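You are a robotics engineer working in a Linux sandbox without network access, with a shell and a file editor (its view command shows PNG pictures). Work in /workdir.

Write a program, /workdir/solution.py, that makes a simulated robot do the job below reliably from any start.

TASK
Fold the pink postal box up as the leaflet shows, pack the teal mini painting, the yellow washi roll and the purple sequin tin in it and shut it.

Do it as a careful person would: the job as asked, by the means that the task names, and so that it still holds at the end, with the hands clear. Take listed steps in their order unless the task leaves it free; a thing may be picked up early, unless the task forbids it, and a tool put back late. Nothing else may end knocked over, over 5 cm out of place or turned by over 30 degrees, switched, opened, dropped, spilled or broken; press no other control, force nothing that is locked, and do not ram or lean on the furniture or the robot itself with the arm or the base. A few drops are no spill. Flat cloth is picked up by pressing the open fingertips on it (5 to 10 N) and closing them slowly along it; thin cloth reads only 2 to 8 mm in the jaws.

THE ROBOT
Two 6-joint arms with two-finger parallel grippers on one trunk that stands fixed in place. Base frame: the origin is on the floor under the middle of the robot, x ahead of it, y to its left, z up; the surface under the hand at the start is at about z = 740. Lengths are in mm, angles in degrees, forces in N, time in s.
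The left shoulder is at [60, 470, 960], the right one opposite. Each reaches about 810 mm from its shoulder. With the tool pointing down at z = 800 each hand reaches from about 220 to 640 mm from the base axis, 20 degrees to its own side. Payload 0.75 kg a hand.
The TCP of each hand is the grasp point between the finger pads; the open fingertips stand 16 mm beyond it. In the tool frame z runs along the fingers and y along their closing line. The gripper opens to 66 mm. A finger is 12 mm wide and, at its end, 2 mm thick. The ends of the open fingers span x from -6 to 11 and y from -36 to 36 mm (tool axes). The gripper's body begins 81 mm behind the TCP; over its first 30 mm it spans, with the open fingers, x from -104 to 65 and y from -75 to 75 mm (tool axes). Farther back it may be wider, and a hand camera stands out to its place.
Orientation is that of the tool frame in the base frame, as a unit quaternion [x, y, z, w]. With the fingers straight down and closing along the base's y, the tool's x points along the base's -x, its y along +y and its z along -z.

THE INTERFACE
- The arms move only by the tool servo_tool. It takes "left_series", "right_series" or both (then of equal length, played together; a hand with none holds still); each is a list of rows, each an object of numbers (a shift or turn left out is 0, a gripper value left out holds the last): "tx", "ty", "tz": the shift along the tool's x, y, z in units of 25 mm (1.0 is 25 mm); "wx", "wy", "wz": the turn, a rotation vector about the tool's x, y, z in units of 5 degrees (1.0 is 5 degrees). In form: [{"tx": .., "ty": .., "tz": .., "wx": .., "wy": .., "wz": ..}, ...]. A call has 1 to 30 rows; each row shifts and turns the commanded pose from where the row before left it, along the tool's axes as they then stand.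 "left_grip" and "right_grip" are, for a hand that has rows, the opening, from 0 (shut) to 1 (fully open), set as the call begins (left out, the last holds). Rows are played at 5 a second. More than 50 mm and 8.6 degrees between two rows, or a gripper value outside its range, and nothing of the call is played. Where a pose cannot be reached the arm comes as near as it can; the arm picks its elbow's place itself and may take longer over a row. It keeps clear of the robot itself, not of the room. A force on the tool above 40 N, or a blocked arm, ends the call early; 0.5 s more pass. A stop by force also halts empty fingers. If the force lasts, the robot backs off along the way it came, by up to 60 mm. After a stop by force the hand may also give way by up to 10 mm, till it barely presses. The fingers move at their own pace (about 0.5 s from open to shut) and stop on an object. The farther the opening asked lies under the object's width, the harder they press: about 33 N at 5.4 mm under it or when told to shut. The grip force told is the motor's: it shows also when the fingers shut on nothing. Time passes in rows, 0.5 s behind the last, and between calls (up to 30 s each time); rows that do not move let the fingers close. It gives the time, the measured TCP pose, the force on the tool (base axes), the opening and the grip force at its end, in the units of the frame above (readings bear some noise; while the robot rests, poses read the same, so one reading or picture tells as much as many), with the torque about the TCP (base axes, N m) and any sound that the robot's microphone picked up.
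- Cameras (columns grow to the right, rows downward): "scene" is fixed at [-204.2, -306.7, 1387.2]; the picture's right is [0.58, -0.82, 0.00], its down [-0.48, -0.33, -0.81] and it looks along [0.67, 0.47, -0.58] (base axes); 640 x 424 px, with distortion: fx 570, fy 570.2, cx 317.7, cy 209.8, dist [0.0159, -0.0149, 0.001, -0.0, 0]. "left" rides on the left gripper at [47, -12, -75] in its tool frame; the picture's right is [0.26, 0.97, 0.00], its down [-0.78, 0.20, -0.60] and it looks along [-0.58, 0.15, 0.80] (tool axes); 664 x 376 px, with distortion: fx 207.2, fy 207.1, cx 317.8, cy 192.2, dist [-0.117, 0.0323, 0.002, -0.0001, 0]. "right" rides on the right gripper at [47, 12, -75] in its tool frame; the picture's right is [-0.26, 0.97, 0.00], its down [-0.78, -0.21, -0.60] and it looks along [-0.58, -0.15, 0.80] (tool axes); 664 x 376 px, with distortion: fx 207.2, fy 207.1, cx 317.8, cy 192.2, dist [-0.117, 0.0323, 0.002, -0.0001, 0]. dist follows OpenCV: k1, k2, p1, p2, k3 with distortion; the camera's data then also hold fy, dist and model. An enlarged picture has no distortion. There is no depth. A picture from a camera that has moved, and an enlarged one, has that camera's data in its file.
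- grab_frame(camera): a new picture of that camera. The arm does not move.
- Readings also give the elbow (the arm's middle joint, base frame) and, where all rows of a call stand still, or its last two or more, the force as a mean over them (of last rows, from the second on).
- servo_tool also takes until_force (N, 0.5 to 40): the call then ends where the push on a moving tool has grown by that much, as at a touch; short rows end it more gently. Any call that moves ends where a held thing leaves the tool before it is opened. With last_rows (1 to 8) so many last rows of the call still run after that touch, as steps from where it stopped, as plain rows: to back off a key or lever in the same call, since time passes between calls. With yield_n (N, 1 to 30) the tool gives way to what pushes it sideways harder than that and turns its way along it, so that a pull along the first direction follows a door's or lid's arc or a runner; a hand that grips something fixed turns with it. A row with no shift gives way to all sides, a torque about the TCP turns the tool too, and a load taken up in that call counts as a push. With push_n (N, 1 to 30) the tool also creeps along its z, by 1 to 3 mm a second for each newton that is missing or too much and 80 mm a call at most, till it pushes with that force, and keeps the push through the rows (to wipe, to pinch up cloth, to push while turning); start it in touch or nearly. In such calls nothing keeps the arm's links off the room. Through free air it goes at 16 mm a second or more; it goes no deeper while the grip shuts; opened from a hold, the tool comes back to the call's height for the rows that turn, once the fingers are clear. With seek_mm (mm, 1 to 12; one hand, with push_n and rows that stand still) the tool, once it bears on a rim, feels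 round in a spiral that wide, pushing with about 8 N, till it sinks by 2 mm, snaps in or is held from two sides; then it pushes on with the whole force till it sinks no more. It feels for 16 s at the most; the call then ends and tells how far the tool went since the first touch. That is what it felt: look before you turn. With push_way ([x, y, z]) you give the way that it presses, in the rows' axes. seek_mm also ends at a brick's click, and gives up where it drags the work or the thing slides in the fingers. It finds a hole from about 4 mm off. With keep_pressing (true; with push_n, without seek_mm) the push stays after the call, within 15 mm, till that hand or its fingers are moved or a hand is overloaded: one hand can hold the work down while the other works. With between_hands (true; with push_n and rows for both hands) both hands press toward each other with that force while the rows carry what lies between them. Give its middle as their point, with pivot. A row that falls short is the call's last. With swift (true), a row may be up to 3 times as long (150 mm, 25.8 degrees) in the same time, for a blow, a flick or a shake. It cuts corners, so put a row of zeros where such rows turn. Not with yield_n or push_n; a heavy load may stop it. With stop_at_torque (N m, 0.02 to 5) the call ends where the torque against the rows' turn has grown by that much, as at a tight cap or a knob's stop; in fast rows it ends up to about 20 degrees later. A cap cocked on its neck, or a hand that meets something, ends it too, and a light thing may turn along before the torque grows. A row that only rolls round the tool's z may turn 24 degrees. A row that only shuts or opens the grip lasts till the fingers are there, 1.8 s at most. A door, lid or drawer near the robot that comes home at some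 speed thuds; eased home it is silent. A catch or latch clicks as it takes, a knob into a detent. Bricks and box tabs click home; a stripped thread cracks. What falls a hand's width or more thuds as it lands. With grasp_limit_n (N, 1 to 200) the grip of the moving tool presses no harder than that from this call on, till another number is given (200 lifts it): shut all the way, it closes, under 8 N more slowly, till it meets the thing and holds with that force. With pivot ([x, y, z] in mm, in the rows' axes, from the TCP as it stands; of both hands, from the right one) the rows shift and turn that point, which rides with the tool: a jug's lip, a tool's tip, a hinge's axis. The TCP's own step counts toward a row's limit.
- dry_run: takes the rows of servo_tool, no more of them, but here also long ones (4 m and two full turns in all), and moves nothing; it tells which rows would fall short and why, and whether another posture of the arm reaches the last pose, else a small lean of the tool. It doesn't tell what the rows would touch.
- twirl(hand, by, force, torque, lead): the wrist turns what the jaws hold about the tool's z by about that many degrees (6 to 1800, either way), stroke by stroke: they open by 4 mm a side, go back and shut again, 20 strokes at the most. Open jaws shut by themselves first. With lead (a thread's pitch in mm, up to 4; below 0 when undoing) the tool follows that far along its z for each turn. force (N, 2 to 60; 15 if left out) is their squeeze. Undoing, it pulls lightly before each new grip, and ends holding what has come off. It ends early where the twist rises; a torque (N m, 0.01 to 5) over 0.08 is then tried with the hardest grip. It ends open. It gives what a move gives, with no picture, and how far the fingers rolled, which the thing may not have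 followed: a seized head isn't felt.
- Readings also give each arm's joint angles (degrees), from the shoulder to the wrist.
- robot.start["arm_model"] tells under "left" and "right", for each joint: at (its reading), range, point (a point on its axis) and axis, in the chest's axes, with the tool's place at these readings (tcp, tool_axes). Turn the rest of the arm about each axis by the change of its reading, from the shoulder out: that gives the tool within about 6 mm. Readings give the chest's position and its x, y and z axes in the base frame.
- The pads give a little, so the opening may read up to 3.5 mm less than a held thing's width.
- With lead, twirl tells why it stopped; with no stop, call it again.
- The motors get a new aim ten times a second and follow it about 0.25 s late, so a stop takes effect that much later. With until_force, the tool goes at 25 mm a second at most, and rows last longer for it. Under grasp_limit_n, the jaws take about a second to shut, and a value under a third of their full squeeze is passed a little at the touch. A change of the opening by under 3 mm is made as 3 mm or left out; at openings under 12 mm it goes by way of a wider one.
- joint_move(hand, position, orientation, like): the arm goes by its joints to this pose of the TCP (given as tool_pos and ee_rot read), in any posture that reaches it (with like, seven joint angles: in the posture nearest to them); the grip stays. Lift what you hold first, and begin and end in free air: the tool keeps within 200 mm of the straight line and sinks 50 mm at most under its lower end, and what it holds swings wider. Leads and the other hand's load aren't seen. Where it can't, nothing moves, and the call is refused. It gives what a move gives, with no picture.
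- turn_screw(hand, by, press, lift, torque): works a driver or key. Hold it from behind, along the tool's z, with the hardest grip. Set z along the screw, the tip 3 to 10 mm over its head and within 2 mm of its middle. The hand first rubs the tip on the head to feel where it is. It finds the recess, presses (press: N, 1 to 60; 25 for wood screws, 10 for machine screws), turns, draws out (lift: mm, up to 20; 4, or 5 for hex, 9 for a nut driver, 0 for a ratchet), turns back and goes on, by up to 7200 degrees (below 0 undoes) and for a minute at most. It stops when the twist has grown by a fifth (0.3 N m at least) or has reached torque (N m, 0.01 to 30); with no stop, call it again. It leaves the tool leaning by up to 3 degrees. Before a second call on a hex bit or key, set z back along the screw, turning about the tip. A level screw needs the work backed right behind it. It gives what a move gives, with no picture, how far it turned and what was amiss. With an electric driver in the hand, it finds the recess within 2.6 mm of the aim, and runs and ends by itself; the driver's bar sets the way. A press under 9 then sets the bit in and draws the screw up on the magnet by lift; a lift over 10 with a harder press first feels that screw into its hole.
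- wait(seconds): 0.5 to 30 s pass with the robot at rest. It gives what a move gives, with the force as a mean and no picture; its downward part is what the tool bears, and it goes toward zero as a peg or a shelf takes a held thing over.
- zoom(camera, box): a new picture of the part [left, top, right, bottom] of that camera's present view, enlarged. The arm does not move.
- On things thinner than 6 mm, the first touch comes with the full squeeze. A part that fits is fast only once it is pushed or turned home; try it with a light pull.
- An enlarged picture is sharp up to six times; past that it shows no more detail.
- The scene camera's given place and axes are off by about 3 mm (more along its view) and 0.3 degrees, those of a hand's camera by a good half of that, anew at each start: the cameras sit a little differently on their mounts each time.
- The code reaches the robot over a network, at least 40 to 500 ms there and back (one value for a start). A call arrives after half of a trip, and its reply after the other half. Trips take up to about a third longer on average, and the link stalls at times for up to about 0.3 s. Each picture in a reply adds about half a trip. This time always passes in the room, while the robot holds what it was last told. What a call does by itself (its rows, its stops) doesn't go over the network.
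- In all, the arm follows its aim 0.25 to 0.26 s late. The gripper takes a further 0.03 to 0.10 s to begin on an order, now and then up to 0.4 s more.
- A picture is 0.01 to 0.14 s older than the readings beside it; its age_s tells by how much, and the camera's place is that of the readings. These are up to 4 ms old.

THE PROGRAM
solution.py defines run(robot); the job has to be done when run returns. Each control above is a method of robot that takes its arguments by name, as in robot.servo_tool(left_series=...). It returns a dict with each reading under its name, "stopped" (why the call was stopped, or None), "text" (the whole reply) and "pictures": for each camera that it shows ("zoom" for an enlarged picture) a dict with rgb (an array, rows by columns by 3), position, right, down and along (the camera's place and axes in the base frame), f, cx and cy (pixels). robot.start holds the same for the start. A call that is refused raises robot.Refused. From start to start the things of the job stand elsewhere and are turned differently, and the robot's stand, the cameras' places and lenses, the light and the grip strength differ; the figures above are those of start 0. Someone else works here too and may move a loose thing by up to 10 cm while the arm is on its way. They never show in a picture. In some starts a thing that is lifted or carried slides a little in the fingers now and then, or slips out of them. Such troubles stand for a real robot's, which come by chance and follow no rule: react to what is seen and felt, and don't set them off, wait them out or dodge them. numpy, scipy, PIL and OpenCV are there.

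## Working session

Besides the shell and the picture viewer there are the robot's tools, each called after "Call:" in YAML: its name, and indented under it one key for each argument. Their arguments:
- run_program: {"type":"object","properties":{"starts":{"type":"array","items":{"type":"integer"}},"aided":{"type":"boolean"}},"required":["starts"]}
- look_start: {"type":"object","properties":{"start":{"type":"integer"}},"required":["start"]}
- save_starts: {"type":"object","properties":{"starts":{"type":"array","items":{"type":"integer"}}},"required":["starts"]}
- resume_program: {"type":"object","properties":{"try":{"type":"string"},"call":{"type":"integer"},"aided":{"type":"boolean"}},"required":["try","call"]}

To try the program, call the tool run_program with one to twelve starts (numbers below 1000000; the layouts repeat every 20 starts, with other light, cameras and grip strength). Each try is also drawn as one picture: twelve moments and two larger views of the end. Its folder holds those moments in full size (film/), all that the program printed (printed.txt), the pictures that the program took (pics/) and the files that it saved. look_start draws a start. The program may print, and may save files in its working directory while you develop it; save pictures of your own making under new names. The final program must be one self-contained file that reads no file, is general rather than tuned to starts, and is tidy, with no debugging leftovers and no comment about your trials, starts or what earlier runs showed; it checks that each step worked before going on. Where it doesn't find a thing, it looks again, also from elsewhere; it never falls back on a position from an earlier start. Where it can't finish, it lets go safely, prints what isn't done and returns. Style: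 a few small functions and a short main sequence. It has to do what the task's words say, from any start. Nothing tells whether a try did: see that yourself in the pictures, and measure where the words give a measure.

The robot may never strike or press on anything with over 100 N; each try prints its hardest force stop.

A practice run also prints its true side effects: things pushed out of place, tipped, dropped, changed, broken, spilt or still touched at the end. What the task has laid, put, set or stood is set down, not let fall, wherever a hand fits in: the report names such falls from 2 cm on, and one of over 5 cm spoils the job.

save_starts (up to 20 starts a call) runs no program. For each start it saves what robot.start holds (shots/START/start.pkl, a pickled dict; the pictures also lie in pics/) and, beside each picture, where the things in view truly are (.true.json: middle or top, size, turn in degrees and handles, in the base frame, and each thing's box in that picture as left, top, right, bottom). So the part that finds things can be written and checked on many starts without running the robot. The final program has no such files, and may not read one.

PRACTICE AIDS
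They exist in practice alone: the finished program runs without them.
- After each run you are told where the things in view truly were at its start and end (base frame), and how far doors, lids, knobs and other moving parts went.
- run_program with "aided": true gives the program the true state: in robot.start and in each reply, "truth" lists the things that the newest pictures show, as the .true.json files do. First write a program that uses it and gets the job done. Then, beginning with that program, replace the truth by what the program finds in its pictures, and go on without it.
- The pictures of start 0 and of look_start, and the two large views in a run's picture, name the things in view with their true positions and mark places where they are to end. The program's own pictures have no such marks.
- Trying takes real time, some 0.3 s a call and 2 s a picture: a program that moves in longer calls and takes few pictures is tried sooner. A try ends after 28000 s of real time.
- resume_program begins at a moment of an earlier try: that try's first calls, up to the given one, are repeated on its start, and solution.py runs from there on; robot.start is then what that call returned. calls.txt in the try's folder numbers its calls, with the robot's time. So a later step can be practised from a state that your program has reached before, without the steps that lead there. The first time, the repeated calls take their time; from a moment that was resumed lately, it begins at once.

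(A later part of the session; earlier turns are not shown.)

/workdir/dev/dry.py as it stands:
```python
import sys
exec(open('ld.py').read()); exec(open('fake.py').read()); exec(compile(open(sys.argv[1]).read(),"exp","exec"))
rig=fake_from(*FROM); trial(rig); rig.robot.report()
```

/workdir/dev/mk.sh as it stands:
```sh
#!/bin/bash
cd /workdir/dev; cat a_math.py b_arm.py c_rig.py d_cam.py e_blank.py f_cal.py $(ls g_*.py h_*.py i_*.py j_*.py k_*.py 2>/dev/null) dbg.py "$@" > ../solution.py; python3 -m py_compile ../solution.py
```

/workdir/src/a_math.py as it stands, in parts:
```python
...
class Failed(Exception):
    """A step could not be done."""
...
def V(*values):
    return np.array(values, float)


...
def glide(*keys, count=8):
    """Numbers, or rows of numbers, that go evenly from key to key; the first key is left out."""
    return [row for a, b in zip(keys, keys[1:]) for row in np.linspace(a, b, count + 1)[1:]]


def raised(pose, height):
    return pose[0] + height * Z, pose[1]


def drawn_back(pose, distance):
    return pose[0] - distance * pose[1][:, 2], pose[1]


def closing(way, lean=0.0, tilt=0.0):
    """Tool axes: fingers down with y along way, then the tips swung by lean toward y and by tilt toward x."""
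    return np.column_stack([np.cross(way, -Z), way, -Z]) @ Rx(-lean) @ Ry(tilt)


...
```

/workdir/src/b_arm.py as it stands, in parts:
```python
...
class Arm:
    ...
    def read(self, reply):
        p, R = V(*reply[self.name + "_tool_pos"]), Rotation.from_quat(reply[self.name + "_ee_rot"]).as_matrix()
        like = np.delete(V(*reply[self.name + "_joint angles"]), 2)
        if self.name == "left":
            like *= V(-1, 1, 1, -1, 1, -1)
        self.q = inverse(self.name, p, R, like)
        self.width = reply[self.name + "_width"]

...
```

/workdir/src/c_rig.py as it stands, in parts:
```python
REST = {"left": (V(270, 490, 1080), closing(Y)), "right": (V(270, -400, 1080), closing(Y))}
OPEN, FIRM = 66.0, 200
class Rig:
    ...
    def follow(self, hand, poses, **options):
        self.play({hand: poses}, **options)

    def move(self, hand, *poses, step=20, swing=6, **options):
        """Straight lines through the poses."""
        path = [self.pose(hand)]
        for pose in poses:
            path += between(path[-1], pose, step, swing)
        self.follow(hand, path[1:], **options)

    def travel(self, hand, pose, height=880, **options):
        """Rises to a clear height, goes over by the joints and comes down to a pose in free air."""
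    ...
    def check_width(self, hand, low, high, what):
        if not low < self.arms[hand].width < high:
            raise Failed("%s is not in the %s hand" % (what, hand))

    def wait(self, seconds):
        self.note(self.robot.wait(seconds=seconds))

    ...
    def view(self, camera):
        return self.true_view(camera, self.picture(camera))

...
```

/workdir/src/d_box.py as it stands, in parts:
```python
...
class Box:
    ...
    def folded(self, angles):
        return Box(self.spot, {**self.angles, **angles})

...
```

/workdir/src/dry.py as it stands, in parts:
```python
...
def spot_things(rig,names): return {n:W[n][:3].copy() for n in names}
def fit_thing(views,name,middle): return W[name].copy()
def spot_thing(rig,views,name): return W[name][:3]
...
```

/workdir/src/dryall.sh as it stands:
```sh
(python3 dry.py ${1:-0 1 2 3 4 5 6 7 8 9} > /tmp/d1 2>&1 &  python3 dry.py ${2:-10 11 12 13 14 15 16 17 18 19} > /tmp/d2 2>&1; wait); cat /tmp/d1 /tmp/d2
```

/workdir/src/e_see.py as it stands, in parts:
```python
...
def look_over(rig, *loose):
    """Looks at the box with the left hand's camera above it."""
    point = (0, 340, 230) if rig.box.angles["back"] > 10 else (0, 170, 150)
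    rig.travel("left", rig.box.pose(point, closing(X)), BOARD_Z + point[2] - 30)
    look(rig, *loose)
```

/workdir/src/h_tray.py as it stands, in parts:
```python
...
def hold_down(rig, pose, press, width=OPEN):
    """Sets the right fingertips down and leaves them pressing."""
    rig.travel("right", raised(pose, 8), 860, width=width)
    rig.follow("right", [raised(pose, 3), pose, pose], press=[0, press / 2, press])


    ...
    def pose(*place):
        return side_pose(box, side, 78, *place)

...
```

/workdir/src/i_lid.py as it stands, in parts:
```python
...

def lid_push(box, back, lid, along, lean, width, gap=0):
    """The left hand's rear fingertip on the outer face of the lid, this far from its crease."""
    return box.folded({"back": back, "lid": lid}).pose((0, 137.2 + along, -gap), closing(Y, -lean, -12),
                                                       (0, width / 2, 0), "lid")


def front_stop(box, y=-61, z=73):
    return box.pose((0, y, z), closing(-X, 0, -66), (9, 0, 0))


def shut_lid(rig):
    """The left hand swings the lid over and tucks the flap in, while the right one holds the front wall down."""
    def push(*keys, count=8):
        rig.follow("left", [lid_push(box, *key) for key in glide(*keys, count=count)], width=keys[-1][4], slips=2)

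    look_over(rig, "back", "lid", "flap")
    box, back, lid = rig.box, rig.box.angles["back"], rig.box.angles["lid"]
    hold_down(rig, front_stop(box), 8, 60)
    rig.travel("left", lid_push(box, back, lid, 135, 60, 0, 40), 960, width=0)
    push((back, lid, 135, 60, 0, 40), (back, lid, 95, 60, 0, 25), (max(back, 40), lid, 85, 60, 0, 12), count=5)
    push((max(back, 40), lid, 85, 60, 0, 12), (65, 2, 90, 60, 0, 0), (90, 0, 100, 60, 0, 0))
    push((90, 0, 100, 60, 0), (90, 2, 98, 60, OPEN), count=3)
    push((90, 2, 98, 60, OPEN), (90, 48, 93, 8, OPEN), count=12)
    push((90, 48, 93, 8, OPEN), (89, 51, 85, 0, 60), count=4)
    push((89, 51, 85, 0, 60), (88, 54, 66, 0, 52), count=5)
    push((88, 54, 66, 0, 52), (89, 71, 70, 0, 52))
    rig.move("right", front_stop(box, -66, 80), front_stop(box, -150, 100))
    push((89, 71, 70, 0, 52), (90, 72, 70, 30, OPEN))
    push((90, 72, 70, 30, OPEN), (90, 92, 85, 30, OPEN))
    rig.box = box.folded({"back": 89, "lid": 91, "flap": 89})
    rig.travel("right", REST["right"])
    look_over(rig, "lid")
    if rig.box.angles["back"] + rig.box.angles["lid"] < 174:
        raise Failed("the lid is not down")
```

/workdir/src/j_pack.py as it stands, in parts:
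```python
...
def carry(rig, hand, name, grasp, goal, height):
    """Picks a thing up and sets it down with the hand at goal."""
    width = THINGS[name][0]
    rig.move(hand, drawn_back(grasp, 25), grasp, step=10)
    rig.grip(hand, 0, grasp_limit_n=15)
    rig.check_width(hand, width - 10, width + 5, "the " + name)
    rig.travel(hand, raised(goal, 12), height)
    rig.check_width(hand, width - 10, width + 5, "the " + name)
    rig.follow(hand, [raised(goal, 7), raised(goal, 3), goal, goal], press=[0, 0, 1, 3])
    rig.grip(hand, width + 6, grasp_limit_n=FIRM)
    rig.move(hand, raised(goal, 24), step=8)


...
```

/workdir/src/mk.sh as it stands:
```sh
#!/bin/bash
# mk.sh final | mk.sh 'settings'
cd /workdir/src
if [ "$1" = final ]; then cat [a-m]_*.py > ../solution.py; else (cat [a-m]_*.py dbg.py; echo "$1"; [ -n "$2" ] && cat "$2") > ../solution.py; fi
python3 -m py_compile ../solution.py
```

View /workdir/runs/077_start8/sheet.png

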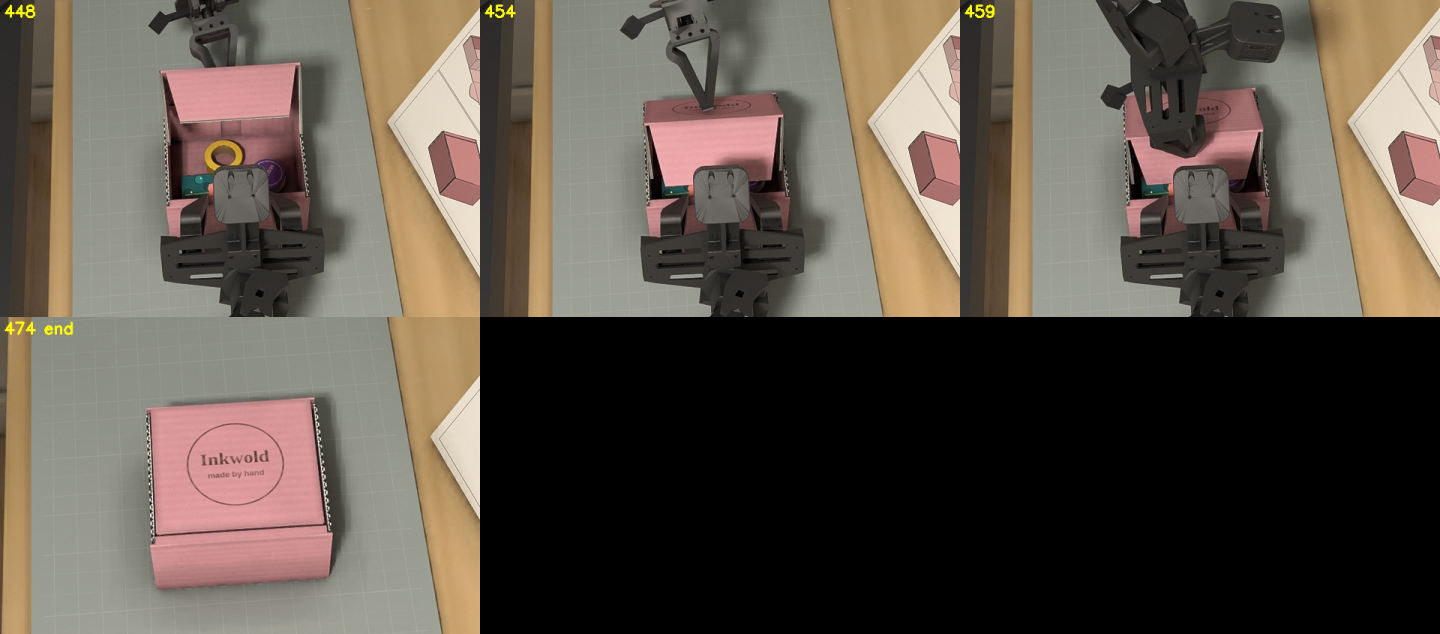

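```bash
cd /workdir/src && python3 - <<'E'
s=open('i_lid.py').read()
a=s.index("def lid_push(")
s=s[:a]+'''def front_stop(box, y=-61, z=73):
    return box.pose((0, y, z), closing(-X, 0, -66), (9, 0, 0))


def push_lid(rig, width, *keys, count=6):
    rig.follow("left", [lid_push(rig.box, width, *key) for key in glide(*keys, count=count)], width=width, slips=3)


def lid_push(box, width, back, lid, along, lean, gap=0):
    """The left hand's rear fingertip on the outer face of the lid, this far from its crease."""
    return box.folded({"back": back, "lid": lid}).pose((0, 137.2 + along, -gap), closing(Y, -lean, -12),
                                                       (0, width / 2, 0), "lid")


def raise_lid(rig):
    """Gets under the lid, pushes the back wall upright, and strokes up the lid, which keeps that wall up."""
    back, lid = rig.box.angles["back"], rig.box.angles["lid"]
    behind = back, lid, 135, 60, 40
    rig.travel("left", lid_push(rig.box, 0, *behind), 960, width=0)
    push_lid(rig, 0, behind, (back, lid, 95, 60, 25), (max(back, 35), max(lid, 10), 70, 60, 10),
             (max(back, 55), max(lid, 10), 10, 60, 0), (91, 0, -6, 60, 0), count=7)
    rig.wait(5)
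    push_lid(rig, 0, (91, 0, -6, 60), (91, 30, 10, 60), (91, 40, 35, 50), (91, 42, 60, 45), (91, 44, 85, 45), count=4)


def shut_lid(rig):
    """The left hand swings the lid over and tucks the flap in, while the right one holds the front wall down."""
    look_over(rig, "back", "lid", "flap")
    hold_down(rig, front_stop(rig.box), 8, 60)
    raise_lid(rig)
    push_lid(rig, OPEN, (91, 44, 85, 45), (91, 44, 88, 45), (90, 48, 93, 8))
    push_lid(rig, 60, (90, 48, 93, 8), (89, 51, 85, 0), count=4)
    push_lid(rig, 52, (89, 51, 85, 0), (88, 54, 66, 0), (89, 71, 70, 0))
    rig.move("right", front_stop(rig.box, -66, 80), front_stop(rig.box, -150, 100))
    push_lid(rig, OPEN, (89, 71, 70, 0), (90, 72, 70, 30), (90, 92, 85, 30), count=8)
    rig.box = rig.box.folded({"back": 89, "lid": 91, "flap": 89})
    rig.travel("right", REST["right"])
    look_over(rig, "lid")
    if rig.box.angles["back"] + rig.box.angles["lid"] < 174:
        raise Failed("the lid is not down")
'''
open('i_lid.py','w').write(s)
s=open('j_pack.py').read()
s=s.replace('''    rig.travel(hand, raised(goal, 12), height)
    rig.check_width(hand, width - 10, width + 5, "the " + name)
''','''    rig.travel(hand, (V(*goal[0][:2], height), goal[1]), height)
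    held = drawn_back(rig.pose(hand), 4)[0]
    goal = goal[0] + (held - fit_thing(rig.view(hand), name, held)[:3]) * V(1, 1, 0), goal[1]
    rig.move(hand, raised(goal, 12))
    rig.check_width(hand, width - 10, width + 5, "the " + name)
''')
open('j_pack.py','w').write(s)
E
sed -n 1,27p dry.py | grep -n fit_thing; sed -i 's/^def fit_thing(views,name,middle): return W\[name\].copy()/def fit_thing(views,name,middle): return W[name].copy() if middle[2]<765 else V(*middle,0)/' dry.py; bash dryall.sh "8 1" "0 19" "17 13" 2>&1 | grep "|"; ./mk.sh 'TRIES=2'
```

```text
10:def fit_thing(views,name,middle): return W[name].copy()
     fold_back:56 left jump -16; fold_wing:70 left deck -3 | t 840
     fold_back:56 left jump -18; fold_wing:70 left deck -8 | t 836
     fold_back:56 left jump -7; fold_wing:69 left j6 -6 | t 818
     fold_back:56 left jump -21; fold_wing:70 left deck -8; fold_wing:71 left deck -14 | t 817
```

Call:
run_program:
  starts: [0,1,2,5,17,19]
  aided: true

```text
start 0: the program ran to its end; ended at 545 s after 246 calls; force stops 0; side effects: order box right side is still touched; order box left front ear is still touched; picture: runs/078_start0/film.png
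truly, at the start (base frame, mm): pink postal box middle [420.0, 243.0, 749.0], turned 0.0 degrees; teal mini painting middle [411.0, -80.0, 756.0], turned -3.0 degrees; pink postal box inside top [420.0, 245.0, 751.0], turned 0.0 degrees; yellow washi roll middle [310.0, -14.0, 756.0], turned -49.0 degrees; purple sequin tin middle [381.0, -186.0, 752.0], turned -7.0 degrees; pink postal box left side middle [313.0, 243.0, 749.0], turned to -0.0 degrees (shut 90.0, open 0.0); parcel project board middle [405.0, 250.0, 744.0], turned -90.0 degrees; pink postal box left back ear middle [314.0, 336.0, 749.0], turned to 0.0 degrees (shut 90.0, open 0.0); pink postal box back wall middle [420.0, 345.0, 749.0], turned to -0.0 degrees (shut 90.0, open 0.0); pink postal box left front ear middle [314.0, 151.0, 749.0], turned to -0.0 degrees (shut 90.0, open 0.0); pink postal box front wall middle [420.0, 141.0, 749.0], turned to -0.0 degrees (shut 90.0, open 0.0); pink postal box inner wall middle [420.0, 65.0, 749.0], turned to 0.0 degrees (shut 90.0, open 0.0); pink postal box right side middle [527.0, 243.0, 749.0], turned to -0.0 degrees (shut 90.0, open 0.0); pink postal box wall top middle [420.0, 103.0, 749.0], turned to 0.0 degrees (shut 90.0, open 0.0); pink postal box right back ear middle [526.0, 336.0, 749.0], turned to 0.0 degrees (shut 90.0, open 0.0); pink postal box right front ear middle [526.0, 151.0, 749.0], turned to -0.0 degrees (shut 90.0, open 0.0)
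truly, at the end (base frame, mm): pink postal box middle [416.0, 66.0, 749.0], turned 0.0 degrees; teal mini painting middle [418.0, -189.0, 753.0], turned -5.0 degrees; pink postal box inside top [416.0, 67.0, 751.0], turned 0.0 degrees; yellow washi roll middle [310.0, -14.0, 756.0], turned -49.0 degrees; purple sequin tin middle [371.0, -213.0, 748.0], turned -36.0 degrees; pink postal box right front ear middle [460.0, -3.0, 785.0], turned to 79.5 degrees (shut 90.0, open 0.0); pink postal box right side middle [489.0, 66.0, 785.0], turned to 88.2 degrees (shut 90.0, open 0.0); pink postal box left front ear middle [370.0, 3.0, 788.0], turned to 92.2 degrees (shut 90.0, open 0.0); pink postal box right back ear middle [459.0, 132.0, 785.0], turned to 84.7 degrees (shut 90.0, open 0.0); pink postal box front wall middle [416.0, -36.0, 749.0], turned to -0.0 degrees (shut 90.0, open 0.0); pink postal box wall top middle [416.0, -75.0, 749.0], turned to 0.2 degrees (shut 90.0, open 0.0); pink postal box left side middle [340.0, 65.0, 784.0], turned to 82.6 degrees (shut 90.0, open 0.0); pink postal box back wall middle [416.0, 167.0, 749.0], turned to 0.0 degrees (shut 90.0, open 0.0); pink postal box inner wall middle [416.0, -113.0, 750.0], turned to 0.3 degrees (shut 90.0, open 0.0); pink postal box left back ear middle [369.0, 129.0, 788.0], turned to 89.7 degrees (shut 90.0, open 0.0); pink postal box right lid wing middle [507.0, 267.0, 750.0], turned to 0.3 degrees (shut 90.0, open 0.0)
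truly, parts that move: pink postal box left side turns from 90 (shut) to 0 (open) degrees: -0 at the start, -0 to 146.2 on the way, 82.6 at the end; pink postal box left back ear turns from 90 (shut) to 0 (open) degrees: 0 at the start, -22.4 to 159.4 on the way, 89.7 at the end; pink postal box back wall turns from 90 (shut) to 0 (open) degrees: -0 at the start, -2.4 to 1.2 on the way, 0 at the end; pink postal box left front ear turns from 90 (shut) to 0 (open) degrees: -0 at the start, -22.2 to 149.6 on the way, 92.2 at the end; pink postal box front wall turns from 90 (shut) to 0 (open) degrees: -0 at the start, -3 to 1.1 on the way, -0 at the end; pink postal box inner wall turns from 90 (shut) to 0 (open) degrees: 0 at the start, 0 to 1.2 on the way, 0.3 at the end; pink postal box right side turns from 90 (shut) to 0 (open) degrees: -0 at the start, -0 to 139 on the way, 88.2 at the end; pink postal box wall top turns from 90 (shut) to 0 (open) degrees: 0 at the start, -0.1 to 1 on the way, 0.2 at the end
FAILED [74] step 1 start_sides:1392/start_side:900/lift_side:866 stopped in row 18 (left hand): the held thing left the tool; the commanded pose is now the measured one
FAILED [209] step 8 roll_front:1072/latch_front:1053 the doubled front wall is not in the right hand
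FAILED [243] step 8 roll_front:1072/latch_front:1053 the doubled front wall is not in the right hand
steps 0:0 1:40 2:113 3:128 4:140 5:150 6:161 7:171 8:183 END call 246 real 573 s

start 1: the program ran to its end; ended at 1029 s after 434 calls; force stops 0; side effects: none; picture: runs/078_start1/film.png
truly, at the start (base frame, mm): pink postal box middle [405.0, 175.0, 749.0], turned 0.0 degrees; teal mini painting middle [544.0, -137.0, 756.0], turned -18.0 degrees; pink postal box inside top [405.0, 176.0, 751.0], turned 0.0 degrees; yellow washi roll middle [309.0, -152.0, 756.0], turned 83.0 degrees; purple sequin tin middle [502.0, -5.0, 756.0], turned -164.0 degrees; parcel project board middle [390.0, 181.0, 744.0], turned -90.0 degrees; pink postal box front wall middle [405.0, 73.0, 749.0], turned to -0.0 degrees (shut 90.0, open 0.0); pink postal box left side middle [299.0, 175.0, 749.0], turned to -0.0 degrees (shut 90.0, open 0.0); pink postal box back wall middle [406.0, 276.0, 749.0], turned to -0.0 degrees (shut 90.0, open 0.0); pink postal box left front ear middle [298.0, 83.0, 749.0], turned to -0.0 degrees (shut 90.0, open 0.0); pink postal box right side middle [512.0, 174.0, 749.0], turned to -0.0 degrees (shut 90.0, open 0.0); pink postal box wall top middle [404.0, 35.0, 749.0], turned to 0.0 degrees (shut 90.0, open 0.0); pink postal box left back ear middle [299.0, 268.0, 749.0], turned to 0.0 degrees (shut 90.0, open 0.0); pink postal box right front ear middle [511.0, 81.0, 749.0], turned to -0.0 degrees (shut 90.0, open 0.0); pink postal box right back ear middle [512.0, 267.0, 749.0], turned to 0.0 degrees (shut 90.0, open 0.0); pink postal box inner wall middle [404.0, -3.0, 749.0], turned to 0.0 degrees (shut 90.0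, open 0.0)
truly, at the end (base frame, mm): pink postal box middle [402.0, 210.0, 749.0], turned 0.0 degrees; teal mini painting middle [382.0, 196.0, 759.0], turned 92.0 degrees; pink postal box inside top [402.0, 212.0, 751.0], turned 0.0 degrees; pink postal box back wall middle [403.0, 278.0, 785.0], turned to 88.2 degrees (shut 90.0, open 0.0); pink postal box lid middle [402.0, 218.0, 820.0], turned to 91.6 degrees (shut 90.0, open 0.0); pink postal box left lid wing middle [336.0, 215.0, 795.0], turned to 91.5 degrees (shut 90.0, open 0.0); pink postal box left side middle [331.0, 211.0, 785.0], turned to 90.8 degrees (shut 90.0, open 0.0)
truly, parts that move: pink postal box front wall turns from 90 (shut) to 0 (open) degrees: -0 at the start, -2.1 to 90.4 on the way, 89.6 at the end; pink postal box left side turns from 90 (shut) to 0 (open) degrees: -0 at the start, -0 to 145.8 on the way, 90.8 at the end; pink postal box back wall turns from 90 (shut) to 0 (open) degrees: -0 at the start, -3.9 to 90.4 on the way, 88.2 at the end; pink postal box left front ear turns from 90 (shut) to 0 (open) degrees: -0 at the start, -21.3 to 149.5 on the way, 89.6 at the end; pink postal box right side turns from 90 (shut) to 0 (open) degrees: -0 at the start, -0 to 140.6 on the way, 89.9 at the end; pink postal box wall top turns from 90 (shut) to 0 (open) degrees: 0 at the start, -0.1 to 96 on the way, 94.1 at the end; pink postal box left back ear turns from 90 (shut) to 0 (open) degrees: 0 at the start, -21.5 to 156.4 on the way, 90.5 at the end; pink postal box right front ear turns from 90 (shut) to 0 (open) degrees: -0 at the start, -8.3 to 149.7 on the way, 89.6 at the end
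FAILED [348] step 15 yellow washi roll pack:1354/carry:1296 the yellow washi roll is not in the left hand
DONE
steps 0:0 1:43 2:91 3:106 4:118 5:128 6:139 7:149 8:161 9:195 10:220 11:238 12:257 13:277 14:287 15:323 16:374 17:407 END call 434 real 1043 s

start 2: the program ran to its end; ended at 524 s after 223 calls; force stops 2, the hardest at 40 N; side effects: order box roll is still touched; order box inner is still touched; order box right side is still touched; picture: runs/078_start2/film.png
truly, at the start (base frame, mm): pink postal box middle [464.0, 196.0, 749.0], turned 0.0 degrees; teal mini painting middle [567.0, -118.0, 756.0], turned -128.0 degrees; pink postal box inside top [464.0, 198.0, 751.0], turned 0.0 degrees; yellow washi roll middle [578.0, 19.0, 756.0], turned -15.0 degrees; purple sequin tin middle [459.0, -77.0, 756.0], turned -126.0 degrees; pink postal box left side middle [357.0, 196.0, 749.0], turned to -0.0 degrees (shut 90.0, open 0.0); pink postal box left back ear middle [357.0, 288.0, 749.0], turned to 0.0 degrees (shut 90.0, open 0.0); parcel project board middle [449.0, 203.0, 744.0], turned -90.0 degrees; pink postal box left front ear middle [358.0, 103.0, 749.0], turned to -0.0 degrees (shut 90.0, open 0.0); pink postal box back wall middle [463.0, 298.0, 749.0], turned to -0.0 degrees (shut 90.0, open 0.0); pink postal box front wall middle [464.0, 94.0, 749.0], turned to -0.0 degrees (shut 90.0, open 0.0); pink postal box inner wall middle [464.0, 18.0, 749.0], turned to 0.0 degrees (shut 90.0, open 0.0); pink postal box wall top middle [464.0, 56.0, 749.0], turned to 0.0 degrees (shut 90.0, open 0.0); pink postal box left lid wing middle [371.0, 397.0, 749.0], turned to 0.0 degrees (shut 90.0, open 0.0); pink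 postal box right side middle [570.0, 196.0, 749.0], turned to -0.0 degrees (shut 90.0, open 0.0); pink postal box lid middle [463.0, 394.0, 749.0], turned to -0.0 degrees (shut 90.0, open 0.0)
truly, at the end (base frame, mm): pink postal box middle [390.0, 132.0, 749.0], turned -1.0 degrees; teal mini painting middle [567.0, -118.0, 756.0], turned -128.0 degrees; pink postal box inside top [390.0, 134.0, 751.0], turned -1.0 degrees; yellow washi roll middle [579.0, 19.0, 756.0], turned -15.0 degrees; pink postal box inner wall middle [389.0, 90.0, 854.0], turned to -8.8 degrees (shut 90.0, open 0.0); pink postal box wall top middle [388.0, 69.0, 822.0], turned to 40.9 degrees (shut 90.0, open 0.0); pink postal box right side middle [463.0, 130.0, 785.0], turned to 88.3 degrees (shut 90.0, open 0.0); pink postal box right back ear middle [435.0, 194.0, 785.0], turned to 89.6 degrees (shut 90.0, open 0.0); pink postal box front wall middle [388.0, 66.0, 785.0], turned to 90.9 degrees (shut 90.0, open 0.0); parcel project board middle [449.0, 202.0, 744.0], turned -90.0 degrees; pink postal box right front ear middle [433.0, 77.0, 785.0], turned to 109.2 degrees (shut 90.0, open 0.0); pink postal box left front ear middle [343.0, 74.0, 787.0], turned to 97.8 degrees (shut 90.0, open 0.0); pink postal box back wall middle [393.0, 234.0, 749.0], turned to 0.0 degrees (shut 90.0, open 0.0); pink postal box left back ear middle [346.0, 197.0, 787.0], turned to 89.5 degrees (shut 90.0, open 0.0); pink postal box left side middle [315.0, 134.0, 784.0], turned to 84.7 degrees (shut 90.0, open 0.0); pink postal box right lid wing middle [487.0, 331.0, 750.0], turned to 0.8 degrees (shut 90.0, open 0.0)
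truly, parts that move: pink postal box left side turns from 90 (shut) to 0 (open) degrees: -0 at the start, -0 to 146.7 on the way, 84.7 at the end; pink postal box left back ear turns from 90 (shut) to 0 (open) degrees: 0 at the start, -23.8 to 159.3 on the way, 89.5 at the end; pink postal box left front ear turns from 90 (shut) to 0 (open) degrees: -0 at the start, -23.6 to 149.3 on the way, 97.8 at the end; pink postal box back wall turns from 90 (shut) to 0 (open) degrees: -0 at the start, -2.6 to 6.9 on the way, 0 at the end; pink postal box front wall turns from 90 (shut) to 0 (open) degrees: -0 at the start, -3.1 to 90.9 on the way, 90.9 at the end; pink postal box inner wall turns from 90 (shut) to 0 (open) degrees: 0 at the start, -9.1 to 9.7 on the way, -8.8 at the end; pink postal box wall top turns from 90 (shut) to 0 (open) degrees: 0 at the start, -0.1 to 68.2 on the way, 40.9 at the end; pink postal box left lid wing turns from 90 (shut) to 0 (open) degrees: 0 at the start, 0 to 0.3 on the way, 0.3 at the end
FAILED [187] step 8 roll_front:1071/curl_front:1040 stopped in row 3 (right hand): the force on the tool passed its limit at 40 N (the readings are from after the
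FAILED [220] step 8 roll_front:1071/curl_front:1038 stopped in row 19 (right hand): the force on the tool passed its limit at 40 N (the readings are from after th
steps 0:0 1:43 2:91 3:106 4:118 5:128 6:139 7:149 8:161 END call 223 real 524 s

start 5: the program ran to its end; ended at 516 s after 212 calls; force stops 1, the hardest at 40 N; side effects: none; picture: runs/078_start5/film.png
truly, at the start (base frame, mm): pink postal box middle [455.0, 266.0, 749.0], turned -1.0 degrees; teal mini painting middle [389.0, -133.0, 756.0], turned -173.0 degrees; pink postal box inside top [455.0, 268.0, 751.0], turned -1.0 degrees; yellow washi roll middle [382.0, 11.0, 756.0], turned 11.0 degrees; purple sequin tin middle [355.0, -57.0, 756.0], turned 83.0 degrees; pink postal box left side middle [348.0, 267.0, 749.0], turned to -0.0 degrees (shut 90.0, open 0.0); pink postal box left front ear middle [347.0, 174.0, 749.0], turned to -0.0 degrees (shut 90.0, open 0.0); parcel project board middle [440.0, 273.0, 744.0], turned -91.0 degrees; pink postal box left back ear middle [349.0, 360.0, 749.0], turned to 0.0 degrees (shut 90.0, open 0.0); pink postal box front wall middle [454.0, 164.0, 749.0], turned to -0.0 degrees (shut 90.0, open 0.0); pink postal box back wall middle [456.0, 368.0, 749.0], turned to -0.0 degrees (shut 90.0, open 0.0); pink postal box wall top middle [453.0, 126.0, 749.0], turned to 0.0 degrees (shut 90.0, open 0.0); pink postal box inner wall middle [453.0, 88.0, 749.0], turned to 0.0 degrees (shut 90.0, open 0.0); pink postal box right side middle [561.0, 265.0, 749.0], turned to -0.0 degrees (shut 90.0, open 0.0); pink postal box left lid wing middle [365.0, 468.0, 749.0], turned to 0.0 degrees (shut 90.0, open 0.0); pink postal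 box right front ear middle [560.0, 172.0, 749.0], turned to -0.0 degrees (shut 90.0, open 0.0)
truly, at the end (base frame, mm): pink postal box middle [364.0, 127.0, 749.0], turned 0.0 degrees; teal mini painting middle [389.0, -133.0, 756.0], turned -173.0 degrees; pink postal box inside top [364.0, 128.0, 751.0], turned 0.0 degrees; yellow washi roll middle [382.0, 11.0, 756.0], turned 11.0 degrees; purple sequin tin middle [355.0, -58.0, 756.0], turned 83.0 degrees; pink postal box lid middle [365.0, 325.0, 750.0], turned to -0.0 degrees (shut 90.0, open 0.0); pink postal box left back ear middle [323.0, 190.0, 784.0], turned to 89.9 degrees (shut 90.0, open 0.0); pink postal box right back ear middle [407.0, 189.0, 785.0], turned to 90.1 degrees (shut 90.0, open 0.0); pink postal box back wall middle [365.0, 228.0, 750.0], turned to 0.0 degrees (shut 90.0, open 0.0); parcel project board middle [440.0, 273.0, 744.0], turned -91.0 degrees; pink postal box left lid wing middle [273.0, 328.0, 750.0], turned to 0.6 degrees (shut 90.0, open 0.0); pink postal box right lid wing middle [457.0, 327.0, 750.0], turned to 0.8 degrees (shut 90.0, open 0.0); pink postal box lid flap middle [366.0, 416.0, 750.0], turned to 0.1 degrees (shut 90.0, open 0.0); pink postal box left side middle [293.0, 127.0, 785.0], turned to 90.8 degrees (shut 90.0, open 0.0); pink postal box right side middle [436.0, 126.0, 785.0], turned to 89.1 degrees (shut 90.0, open 0.0); pink postal box wall top middle [364.0, 63.0, 820.0], turned to 87.8 degrees (shut 90.0, open 0.0)
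truly, parts that move: pink postal box left side turns from 90 (shut) to 0 (open) degrees: -0 at the start, -0 to 145.5 on the way, 90.8 at the end; pink postal box left front ear turns from 90 (shut) to 0 (open) degrees: -0 at the start, -20.5 to 149.9 on the way, 89.6 at the end; pink postal box left back ear turns from 90 (shut) to 0 (open) degrees: 0 at the start, -20.7 to 157.2 on the way, 89.9 at the end; pink postal box front wall turns from 90 (shut) to 0 (open) degrees: -0 at the start, -2.6 to 90.4 on the way, 89.6 at the end; pink postal box back wall turns from 90 (shut) to 0 (open) degrees: -0 at the start, -3.2 to 0.9 on the way, 0 at the end; pink postal box wall top turns from 90 (shut) to 0 (open) degrees: 0 at the start, -0.1 to 87.9 on the way, 87.8 at the end; pink postal box inner wall turns from 90 (shut) to 0 (open) degrees: 0 at the start, 0 to 106.9 on the way, 91.6 at the end; pink postal box right side turns from 90 (shut) to 0 (open) degrees: -0 at the start, -0 to 139.2 on the way, 89.1 at the end
FAILED [190] step 8 roll_front:1072/latch_front:1060 stopped in row 10 (right hand): the force on the tool passed its limit at 40 N (the readings are from after th
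FAILED [209] step 8 roll_front:1067/way_to_roll:1000 there is no room to roll the front wall in
steps 0:0 1:40 2:88 3:103 4:115 5:125 6:136 7:146 8:158 END call 212 real 519 s

start 17: the program ran to its end; ended at 1103 s after 426 calls; force stops 2, the hardest at 55 N; side effects: order box lid is still touched; order box flap is still touched; picture: runs/078_start17/film.png
truly, at the start (base frame, mm): pink postal box middle [350.0, 184.0, 749.0], turned 0.0 degrees; teal mini painting middle [435.0, -219.0, 756.0], turned -100.0 degrees; pink postal box inside top [350.0, 185.0, 751.0], turned 0.0 degrees; yellow washi roll middle [511.0, -120.0, 753.0], turned -16.0 degrees; purple sequin tin middle [309.0, -106.0, 756.0], turned -25.0 degrees; parcel project board middle [335.0, 190.0, 744.0], turned -90.0 degrees; pink postal box front wall middle [349.0, 82.0, 749.0], turned to -0.0 degrees (shut 90.0, open 0.0); pink postal box left side middle [243.0, 185.0, 749.0], turned to -0.0 degrees (shut 90.0, open 0.0); pink postal box left front ear middle [243.0, 92.0, 749.0], turned to -0.0 degrees (shut 90.0, open 0.0); pink postal box wall top middle [349.0, 43.0, 749.0], turned to 0.0 degrees (shut 90.0, open 0.0); pink postal box back wall middle [351.0, 285.0, 749.0], turned to -0.0 degrees (shut 90.0, open 0.0); pink postal box right side middle [457.0, 183.0, 749.0], turned to -0.0 degrees (shut 90.0, open 0.0); pink postal box left back ear middle [244.0, 277.0, 749.0], turned to 0.0 degrees (shut 90.0, open 0.0); pink postal box right front ear middle [456.0, 90.0, 749.0], turned to -0.0 degrees (shut 90.0, open 0.0); pink postal box inner wall middle [348.0, 6.0, 749.0], turned to 0.0 degrees (shut 90.0, open 0.0); pink postal box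 right back ear middle [457.0, 276.0, 749.0], turned to 0.0 degrees (shut 90.0, open 0.0)
truly, at the end (base frame, mm): pink postal box middle [372.0, 163.0, 749.0], turned 0.0 degrees; pink postal box lid middle [372.0, 307.0, 854.0], turned to -19.7 degrees (shut 90.0, open 0.0); pink postal box wall top middle [372.0, 100.0, 819.0], turned to 94.0 degrees (shut 90.0, open 0.0); pink postal box front wall middle [371.0, 96.0, 785.0], turned to 89.6 degrees (shut 90.0, open 0.0); pink postal box right lid wing middle [438.0, 292.0, 874.0], turned to 91.6 degrees (shut 90.0, open 0.0); pink postal box left side middle [300.0, 163.0, 785.0], turned to 89.8 degrees (shut 90.0, open 0.0); pink postal box left lid wing middle [305.0, 292.0, 874.0], turned to 91.1 degrees (shut 90.0, open 0.0); pink postal box back wall middle [372.0, 246.0, 781.0], turned to 62.8 degrees (shut 90.0, open 0.0); pink postal box lid flap middle [372.0, 337.0, 922.0], turned to 75.6 degrees (shut 90.0, open 0.0); pink postal box right side middle [443.0, 163.0, 785.0], turned to 90.0 degrees (shut 90.0, open 0.0); parcel project board middle [335.0, 190.0, 744.0], turned -90.0 degrees; pink postal box left back ear middle [330.0, 224.0, 785.0], turned to 94.9 degrees (shut 90.0, open 0.0); pink postal box right back ear middle [414.0, 223.0, 784.0], turned to 95.8 degrees (shut 90.0, open 0.0); parcel leaflet middle [657.0, 141.0, 873.0], turned -84.0 degrees
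truly, parts that move: pink postal box front wall turns from 90 (shut) to 0 (open) degrees: -0 at the start, -1.7 to 90.4 on the way, 89.6 at the end; pink postal box left side turns from 90 (shut) to 0 (open) degrees: -0 at the start, -0 to 147.1 on the way, 89.8 at the end; pink postal box left front ear turns from 90 (shut) to 0 (open) degrees: -0 at the start, -24.8 to 149.5 on the way, 89.6 at the end; pink postal box wall top turns from 90 (shut) to 0 (open) degrees: 0 at the start, -0.1 to 95.8 on the way, 94 at the end; pink postal box back wall turns from 90 (shut) to 0 (open) degrees: -0 at the start, -3.3 to 89.8 on the way, 62.8 at the end; pink postal box right side turns from 90 (shut) to 0 (open) degrees: -0 at the start, -0 to 142.7 on the way, 90 at the end; pink postal box left back ear turns from 90 (shut) to 0 (open) degrees: 0 at the start, -25 to 158.3 on the way, 94.9 at the end; pink postal box right front ear turns from 90 (shut) to 0 (open) degrees: -0 at the start, -12.8 to 149.8 on the way, 89.6 at the end
FAILED [400] step 17 shut_lid:1212/raise_lid:1202/push_lid:1188 stopped in row 28 (left hand): the force on the tool passed its limit at 55 N (the readings are from after the
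FAILED [423] step 17 shut_lid:1212/raise_lid:1202/push_lid:1188 stopped in row 28 (left hand): the force on the tool passed its limit at 47 N (the readings are from after the
steps 0:0 1:43 2:91 3:106 4:118 5:128 6:139 7:149 8:161 9:194 10:219 11:237 12:256 13:276 14:286 15:322 16:358 17:391 END call 426 real 1100 s

start 19: the program ran to its end; ended at 997 s after 452 calls; force stops 2, the hardest at 51 N; side effects: order box roll is still touched; order box flap is still touched; picture: runs/078_start19/film.png
truly, at the start (base frame, mm): pink postal box middle [370.0, 293.0, 749.0], turned 0.0 degrees; teal mini painting middle [474.0, -48.0, 756.0], turned -106.0 degrees; pink postal box inside top [370.0, 295.0, 751.0], turned 0.0 degrees; yellow washi roll middle [512.0, 37.0, 756.0], turned 109.0 degrees; purple sequin tin middle [481.0, 103.0, 756.0], turned -151.0 degrees; parcel project board middle [355.0, 300.0, 744.0], turned -90.0 degrees; pink postal box right side middle [477.0, 293.0, 749.0], turned to -0.0 degrees (shut 90.0, open 0.0); pink postal box inner wall middle [370.0, 115.0, 749.0], turned to 0.0 degrees (shut 90.0, open 0.0); pink postal box front wall middle [370.0, 191.0, 749.0], turned to -0.0 degrees (shut 90.0, open 0.0); pink postal box back wall middle [370.0, 395.0, 749.0], turned to -0.0 degrees (shut 90.0, open 0.0); pink postal box right front ear middle [476.0, 201.0, 749.0], turned to -0.0 degrees (shut 90.0, open 0.0); pink postal box right back ear middle [476.0, 386.0, 749.0], turned to 0.0 degrees (shut 90.0, open 0.0); pink postal box left side middle [263.0, 293.0, 749.0], turned to -0.0 degrees (shut 90.0, open 0.0); pink postal box wall top middle [370.0, 153.0, 749.0], turned to 0.0 degrees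 (shut 90.0, open 0.0); pink postal box left front ear middle [264.0, 201.0, 749.0], turned to -0.0 degrees (shut 90.0, open 0.0); pink postal box left back ear middle [264.0, 386.0, 749.0], turned to 0.0 degrees (shut 90.0, open 0.0)
truly, at the end (base frame, mm): pink postal box middle [373.0, 205.0, 749.0], turned -2.0 degrees; teal mini painting middle [351.0, 186.0, 759.0], turned -91.0 degrees; pink postal box inside top [373.0, 206.0, 751.0], turned -2.0 degrees; yellow washi roll middle [362.0, 236.0, 759.0], turned 76.0 degrees; purple sequin tin middle [407.0, 206.0, 759.0], turned -97.0 degrees; pink postal box wall top middle [371.0, 141.0, 819.0], turned to 91.9 degrees (shut 90.0, open 0.0); pink postal box lid middle [378.0, 355.0, 851.0], turned to 2.6 degrees (shut 90.0, open 0.0); pink postal box front wall middle [371.0, 138.0, 785.0], turned to 89.6 degrees (shut 90.0, open 0.0); pink postal box left front ear middle [329.0, 143.0, 785.0], turned to 89.6 degrees (shut 90.0, open 0.0); pink postal box left lid wing middle [311.0, 340.0, 868.0], turned to 91.0 degrees (shut 90.0, open 0.0); pink postal box right lid wing middle [444.0, 336.0, 868.0], turned to 91.8 degrees (shut 90.0, open 0.0); pink postal box back wall middle [376.0, 294.0, 776.0], turned to 49.0 degrees (shut 90.0, open 0.0); pink postal box lid flap middle [379.0, 377.0, 924.0], turned to 72.5 degrees (shut 90.0, open 0.0); parcel project board middle [355.0, 300.0, 744.0], turned -90.0 degrees; pink postal box left back ear middle [333.0, 271.0, 785.0], turned to 87.0 degrees (shut 90.0, open 0.0); pink postal box right back ear middle [417.0, 268.0, 785.0], turned to 88.0 degrees (shut 90.0, open 0.0)
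truly, parts that move: pink postal box right side turns from 90 (shut) to 0 (open) degrees: -0 at the start, -0 to 141.9 on the way, 89.9 at the end; pink postal box inner wall turns from 90 (shut) to 0 (open) degrees: 0 at the start, 0 to 110.8 on the way, 87.5 at the end; pink postal box front wall turns from 90 (shut) to 0 (open) degrees: -0 at the start, -2.5 to 90.4 on the way, 89.6 at the end; pink postal box back wall turns from 90 (shut) to 0 (open) degrees: -0 at the start, -5.4 to 49.4 on the way, 49 at the end; pink postal box right front ear turns from 90 (shut) to 0 (open) degrees: -0 at the start, -11.3 to 150 on the way, 89.6 at the end; pink postal box right back ear turns from 90 (shut) to 0 (open) degrees: 0 at the start, -11.4 to 158.6 on the way, 88 at the end; pink postal box left side turns from 90 (shut) to 0 (open) degrees: -0 at the start, -0 to 146.4 on the way, 89.4 at the end; pink postal box wall top turns from 90 (shut) to 0 (open) degrees: 0 at the start, -0.1 to 94.4 on the way, 91.9 at the end
FAILED [73] step 1 start_sides:1392/start_side:900/lift_side:866 stopped in row 20 (left hand): the held thing left the tool; the commanded pose is now the measured one
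FAILED [319] step 14 teal mini painting pack:1358/carry:1296 the teal mini painting is not in the right hand
FAILED [426] step 17 shut_lid:1212/raise_lid:1202/push_lid:1188 stopped in row 23 (left hand): the force on the tool passed its limit at 51 N (the readings are from after the
FAILED [449] step 17 shut_lid:1212/raise_lid:1202/push_lid:1188 stopped in row 22 (left hand): the force on the tool passed its limit at 40 N (the readings are from after the
steps 0:0 1:39 2:112 3:127 4:139 5:149 6:160 7:170 8:182 9:216 10:240 11:258 12:277 13:297 14:307 15:364 16:397 17:417 END call 452 real 1054 s
```

```bash
cd /workdir; ls; ls src; wc -l src/*.py; ls runs | tail -12; cat src/mk.sh
```

```text
__pycache__
dev
pics
runs
shots
solution.py
src
start0
a_math.py
b_arm.py
c_rig.py
d_box.py
dbg.py
dry.py
dryall.sh
e_see.py
f_cal.py
g_things.py
h_tray.py
i_lid.py
j_pack.py
ld.py
m_main.py
mk.sh
relook.py
t1.py
t2.py
x1.py
zfake.py
  144 src/a_math.py
  140 src/b_arm.py
  111 src/c_rig.py
  126 src/d_box.py
  135 src/dbg.py
   27 src/dry.py
  169 src/e_see.py
   71 src/f_cal.py
   66 src/g_things.py
  251 src/h_tray.py
  144 src/i_lid.py
  140 src/j_pack.py
   14 src/ld.py
   46 src/m_main.py
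   15 src/relook.py
    8 src/t1.py
    9 src/t2.py
   28 src/x1.py
   63 src/zfake.py
 1707 total
075_start17
075_start2
075_start6
075_start8
076_start8
077_start8
078_start0
078_start1
078_start17
078_start19
078_start2
078_start5
#!/bin/bash
# mk.sh final | mk.sh 'settings'
cd /workdir/src
if [ "$1" = final ]; then cat [a-m]_*.py > ../solution.py; else (cat [a-m]_*.py dbg.py; echo "$1"; [ -n "$2" ] && cat "$2") > ../solution.py; fi
python3 -m py_compile ../solution.py
```

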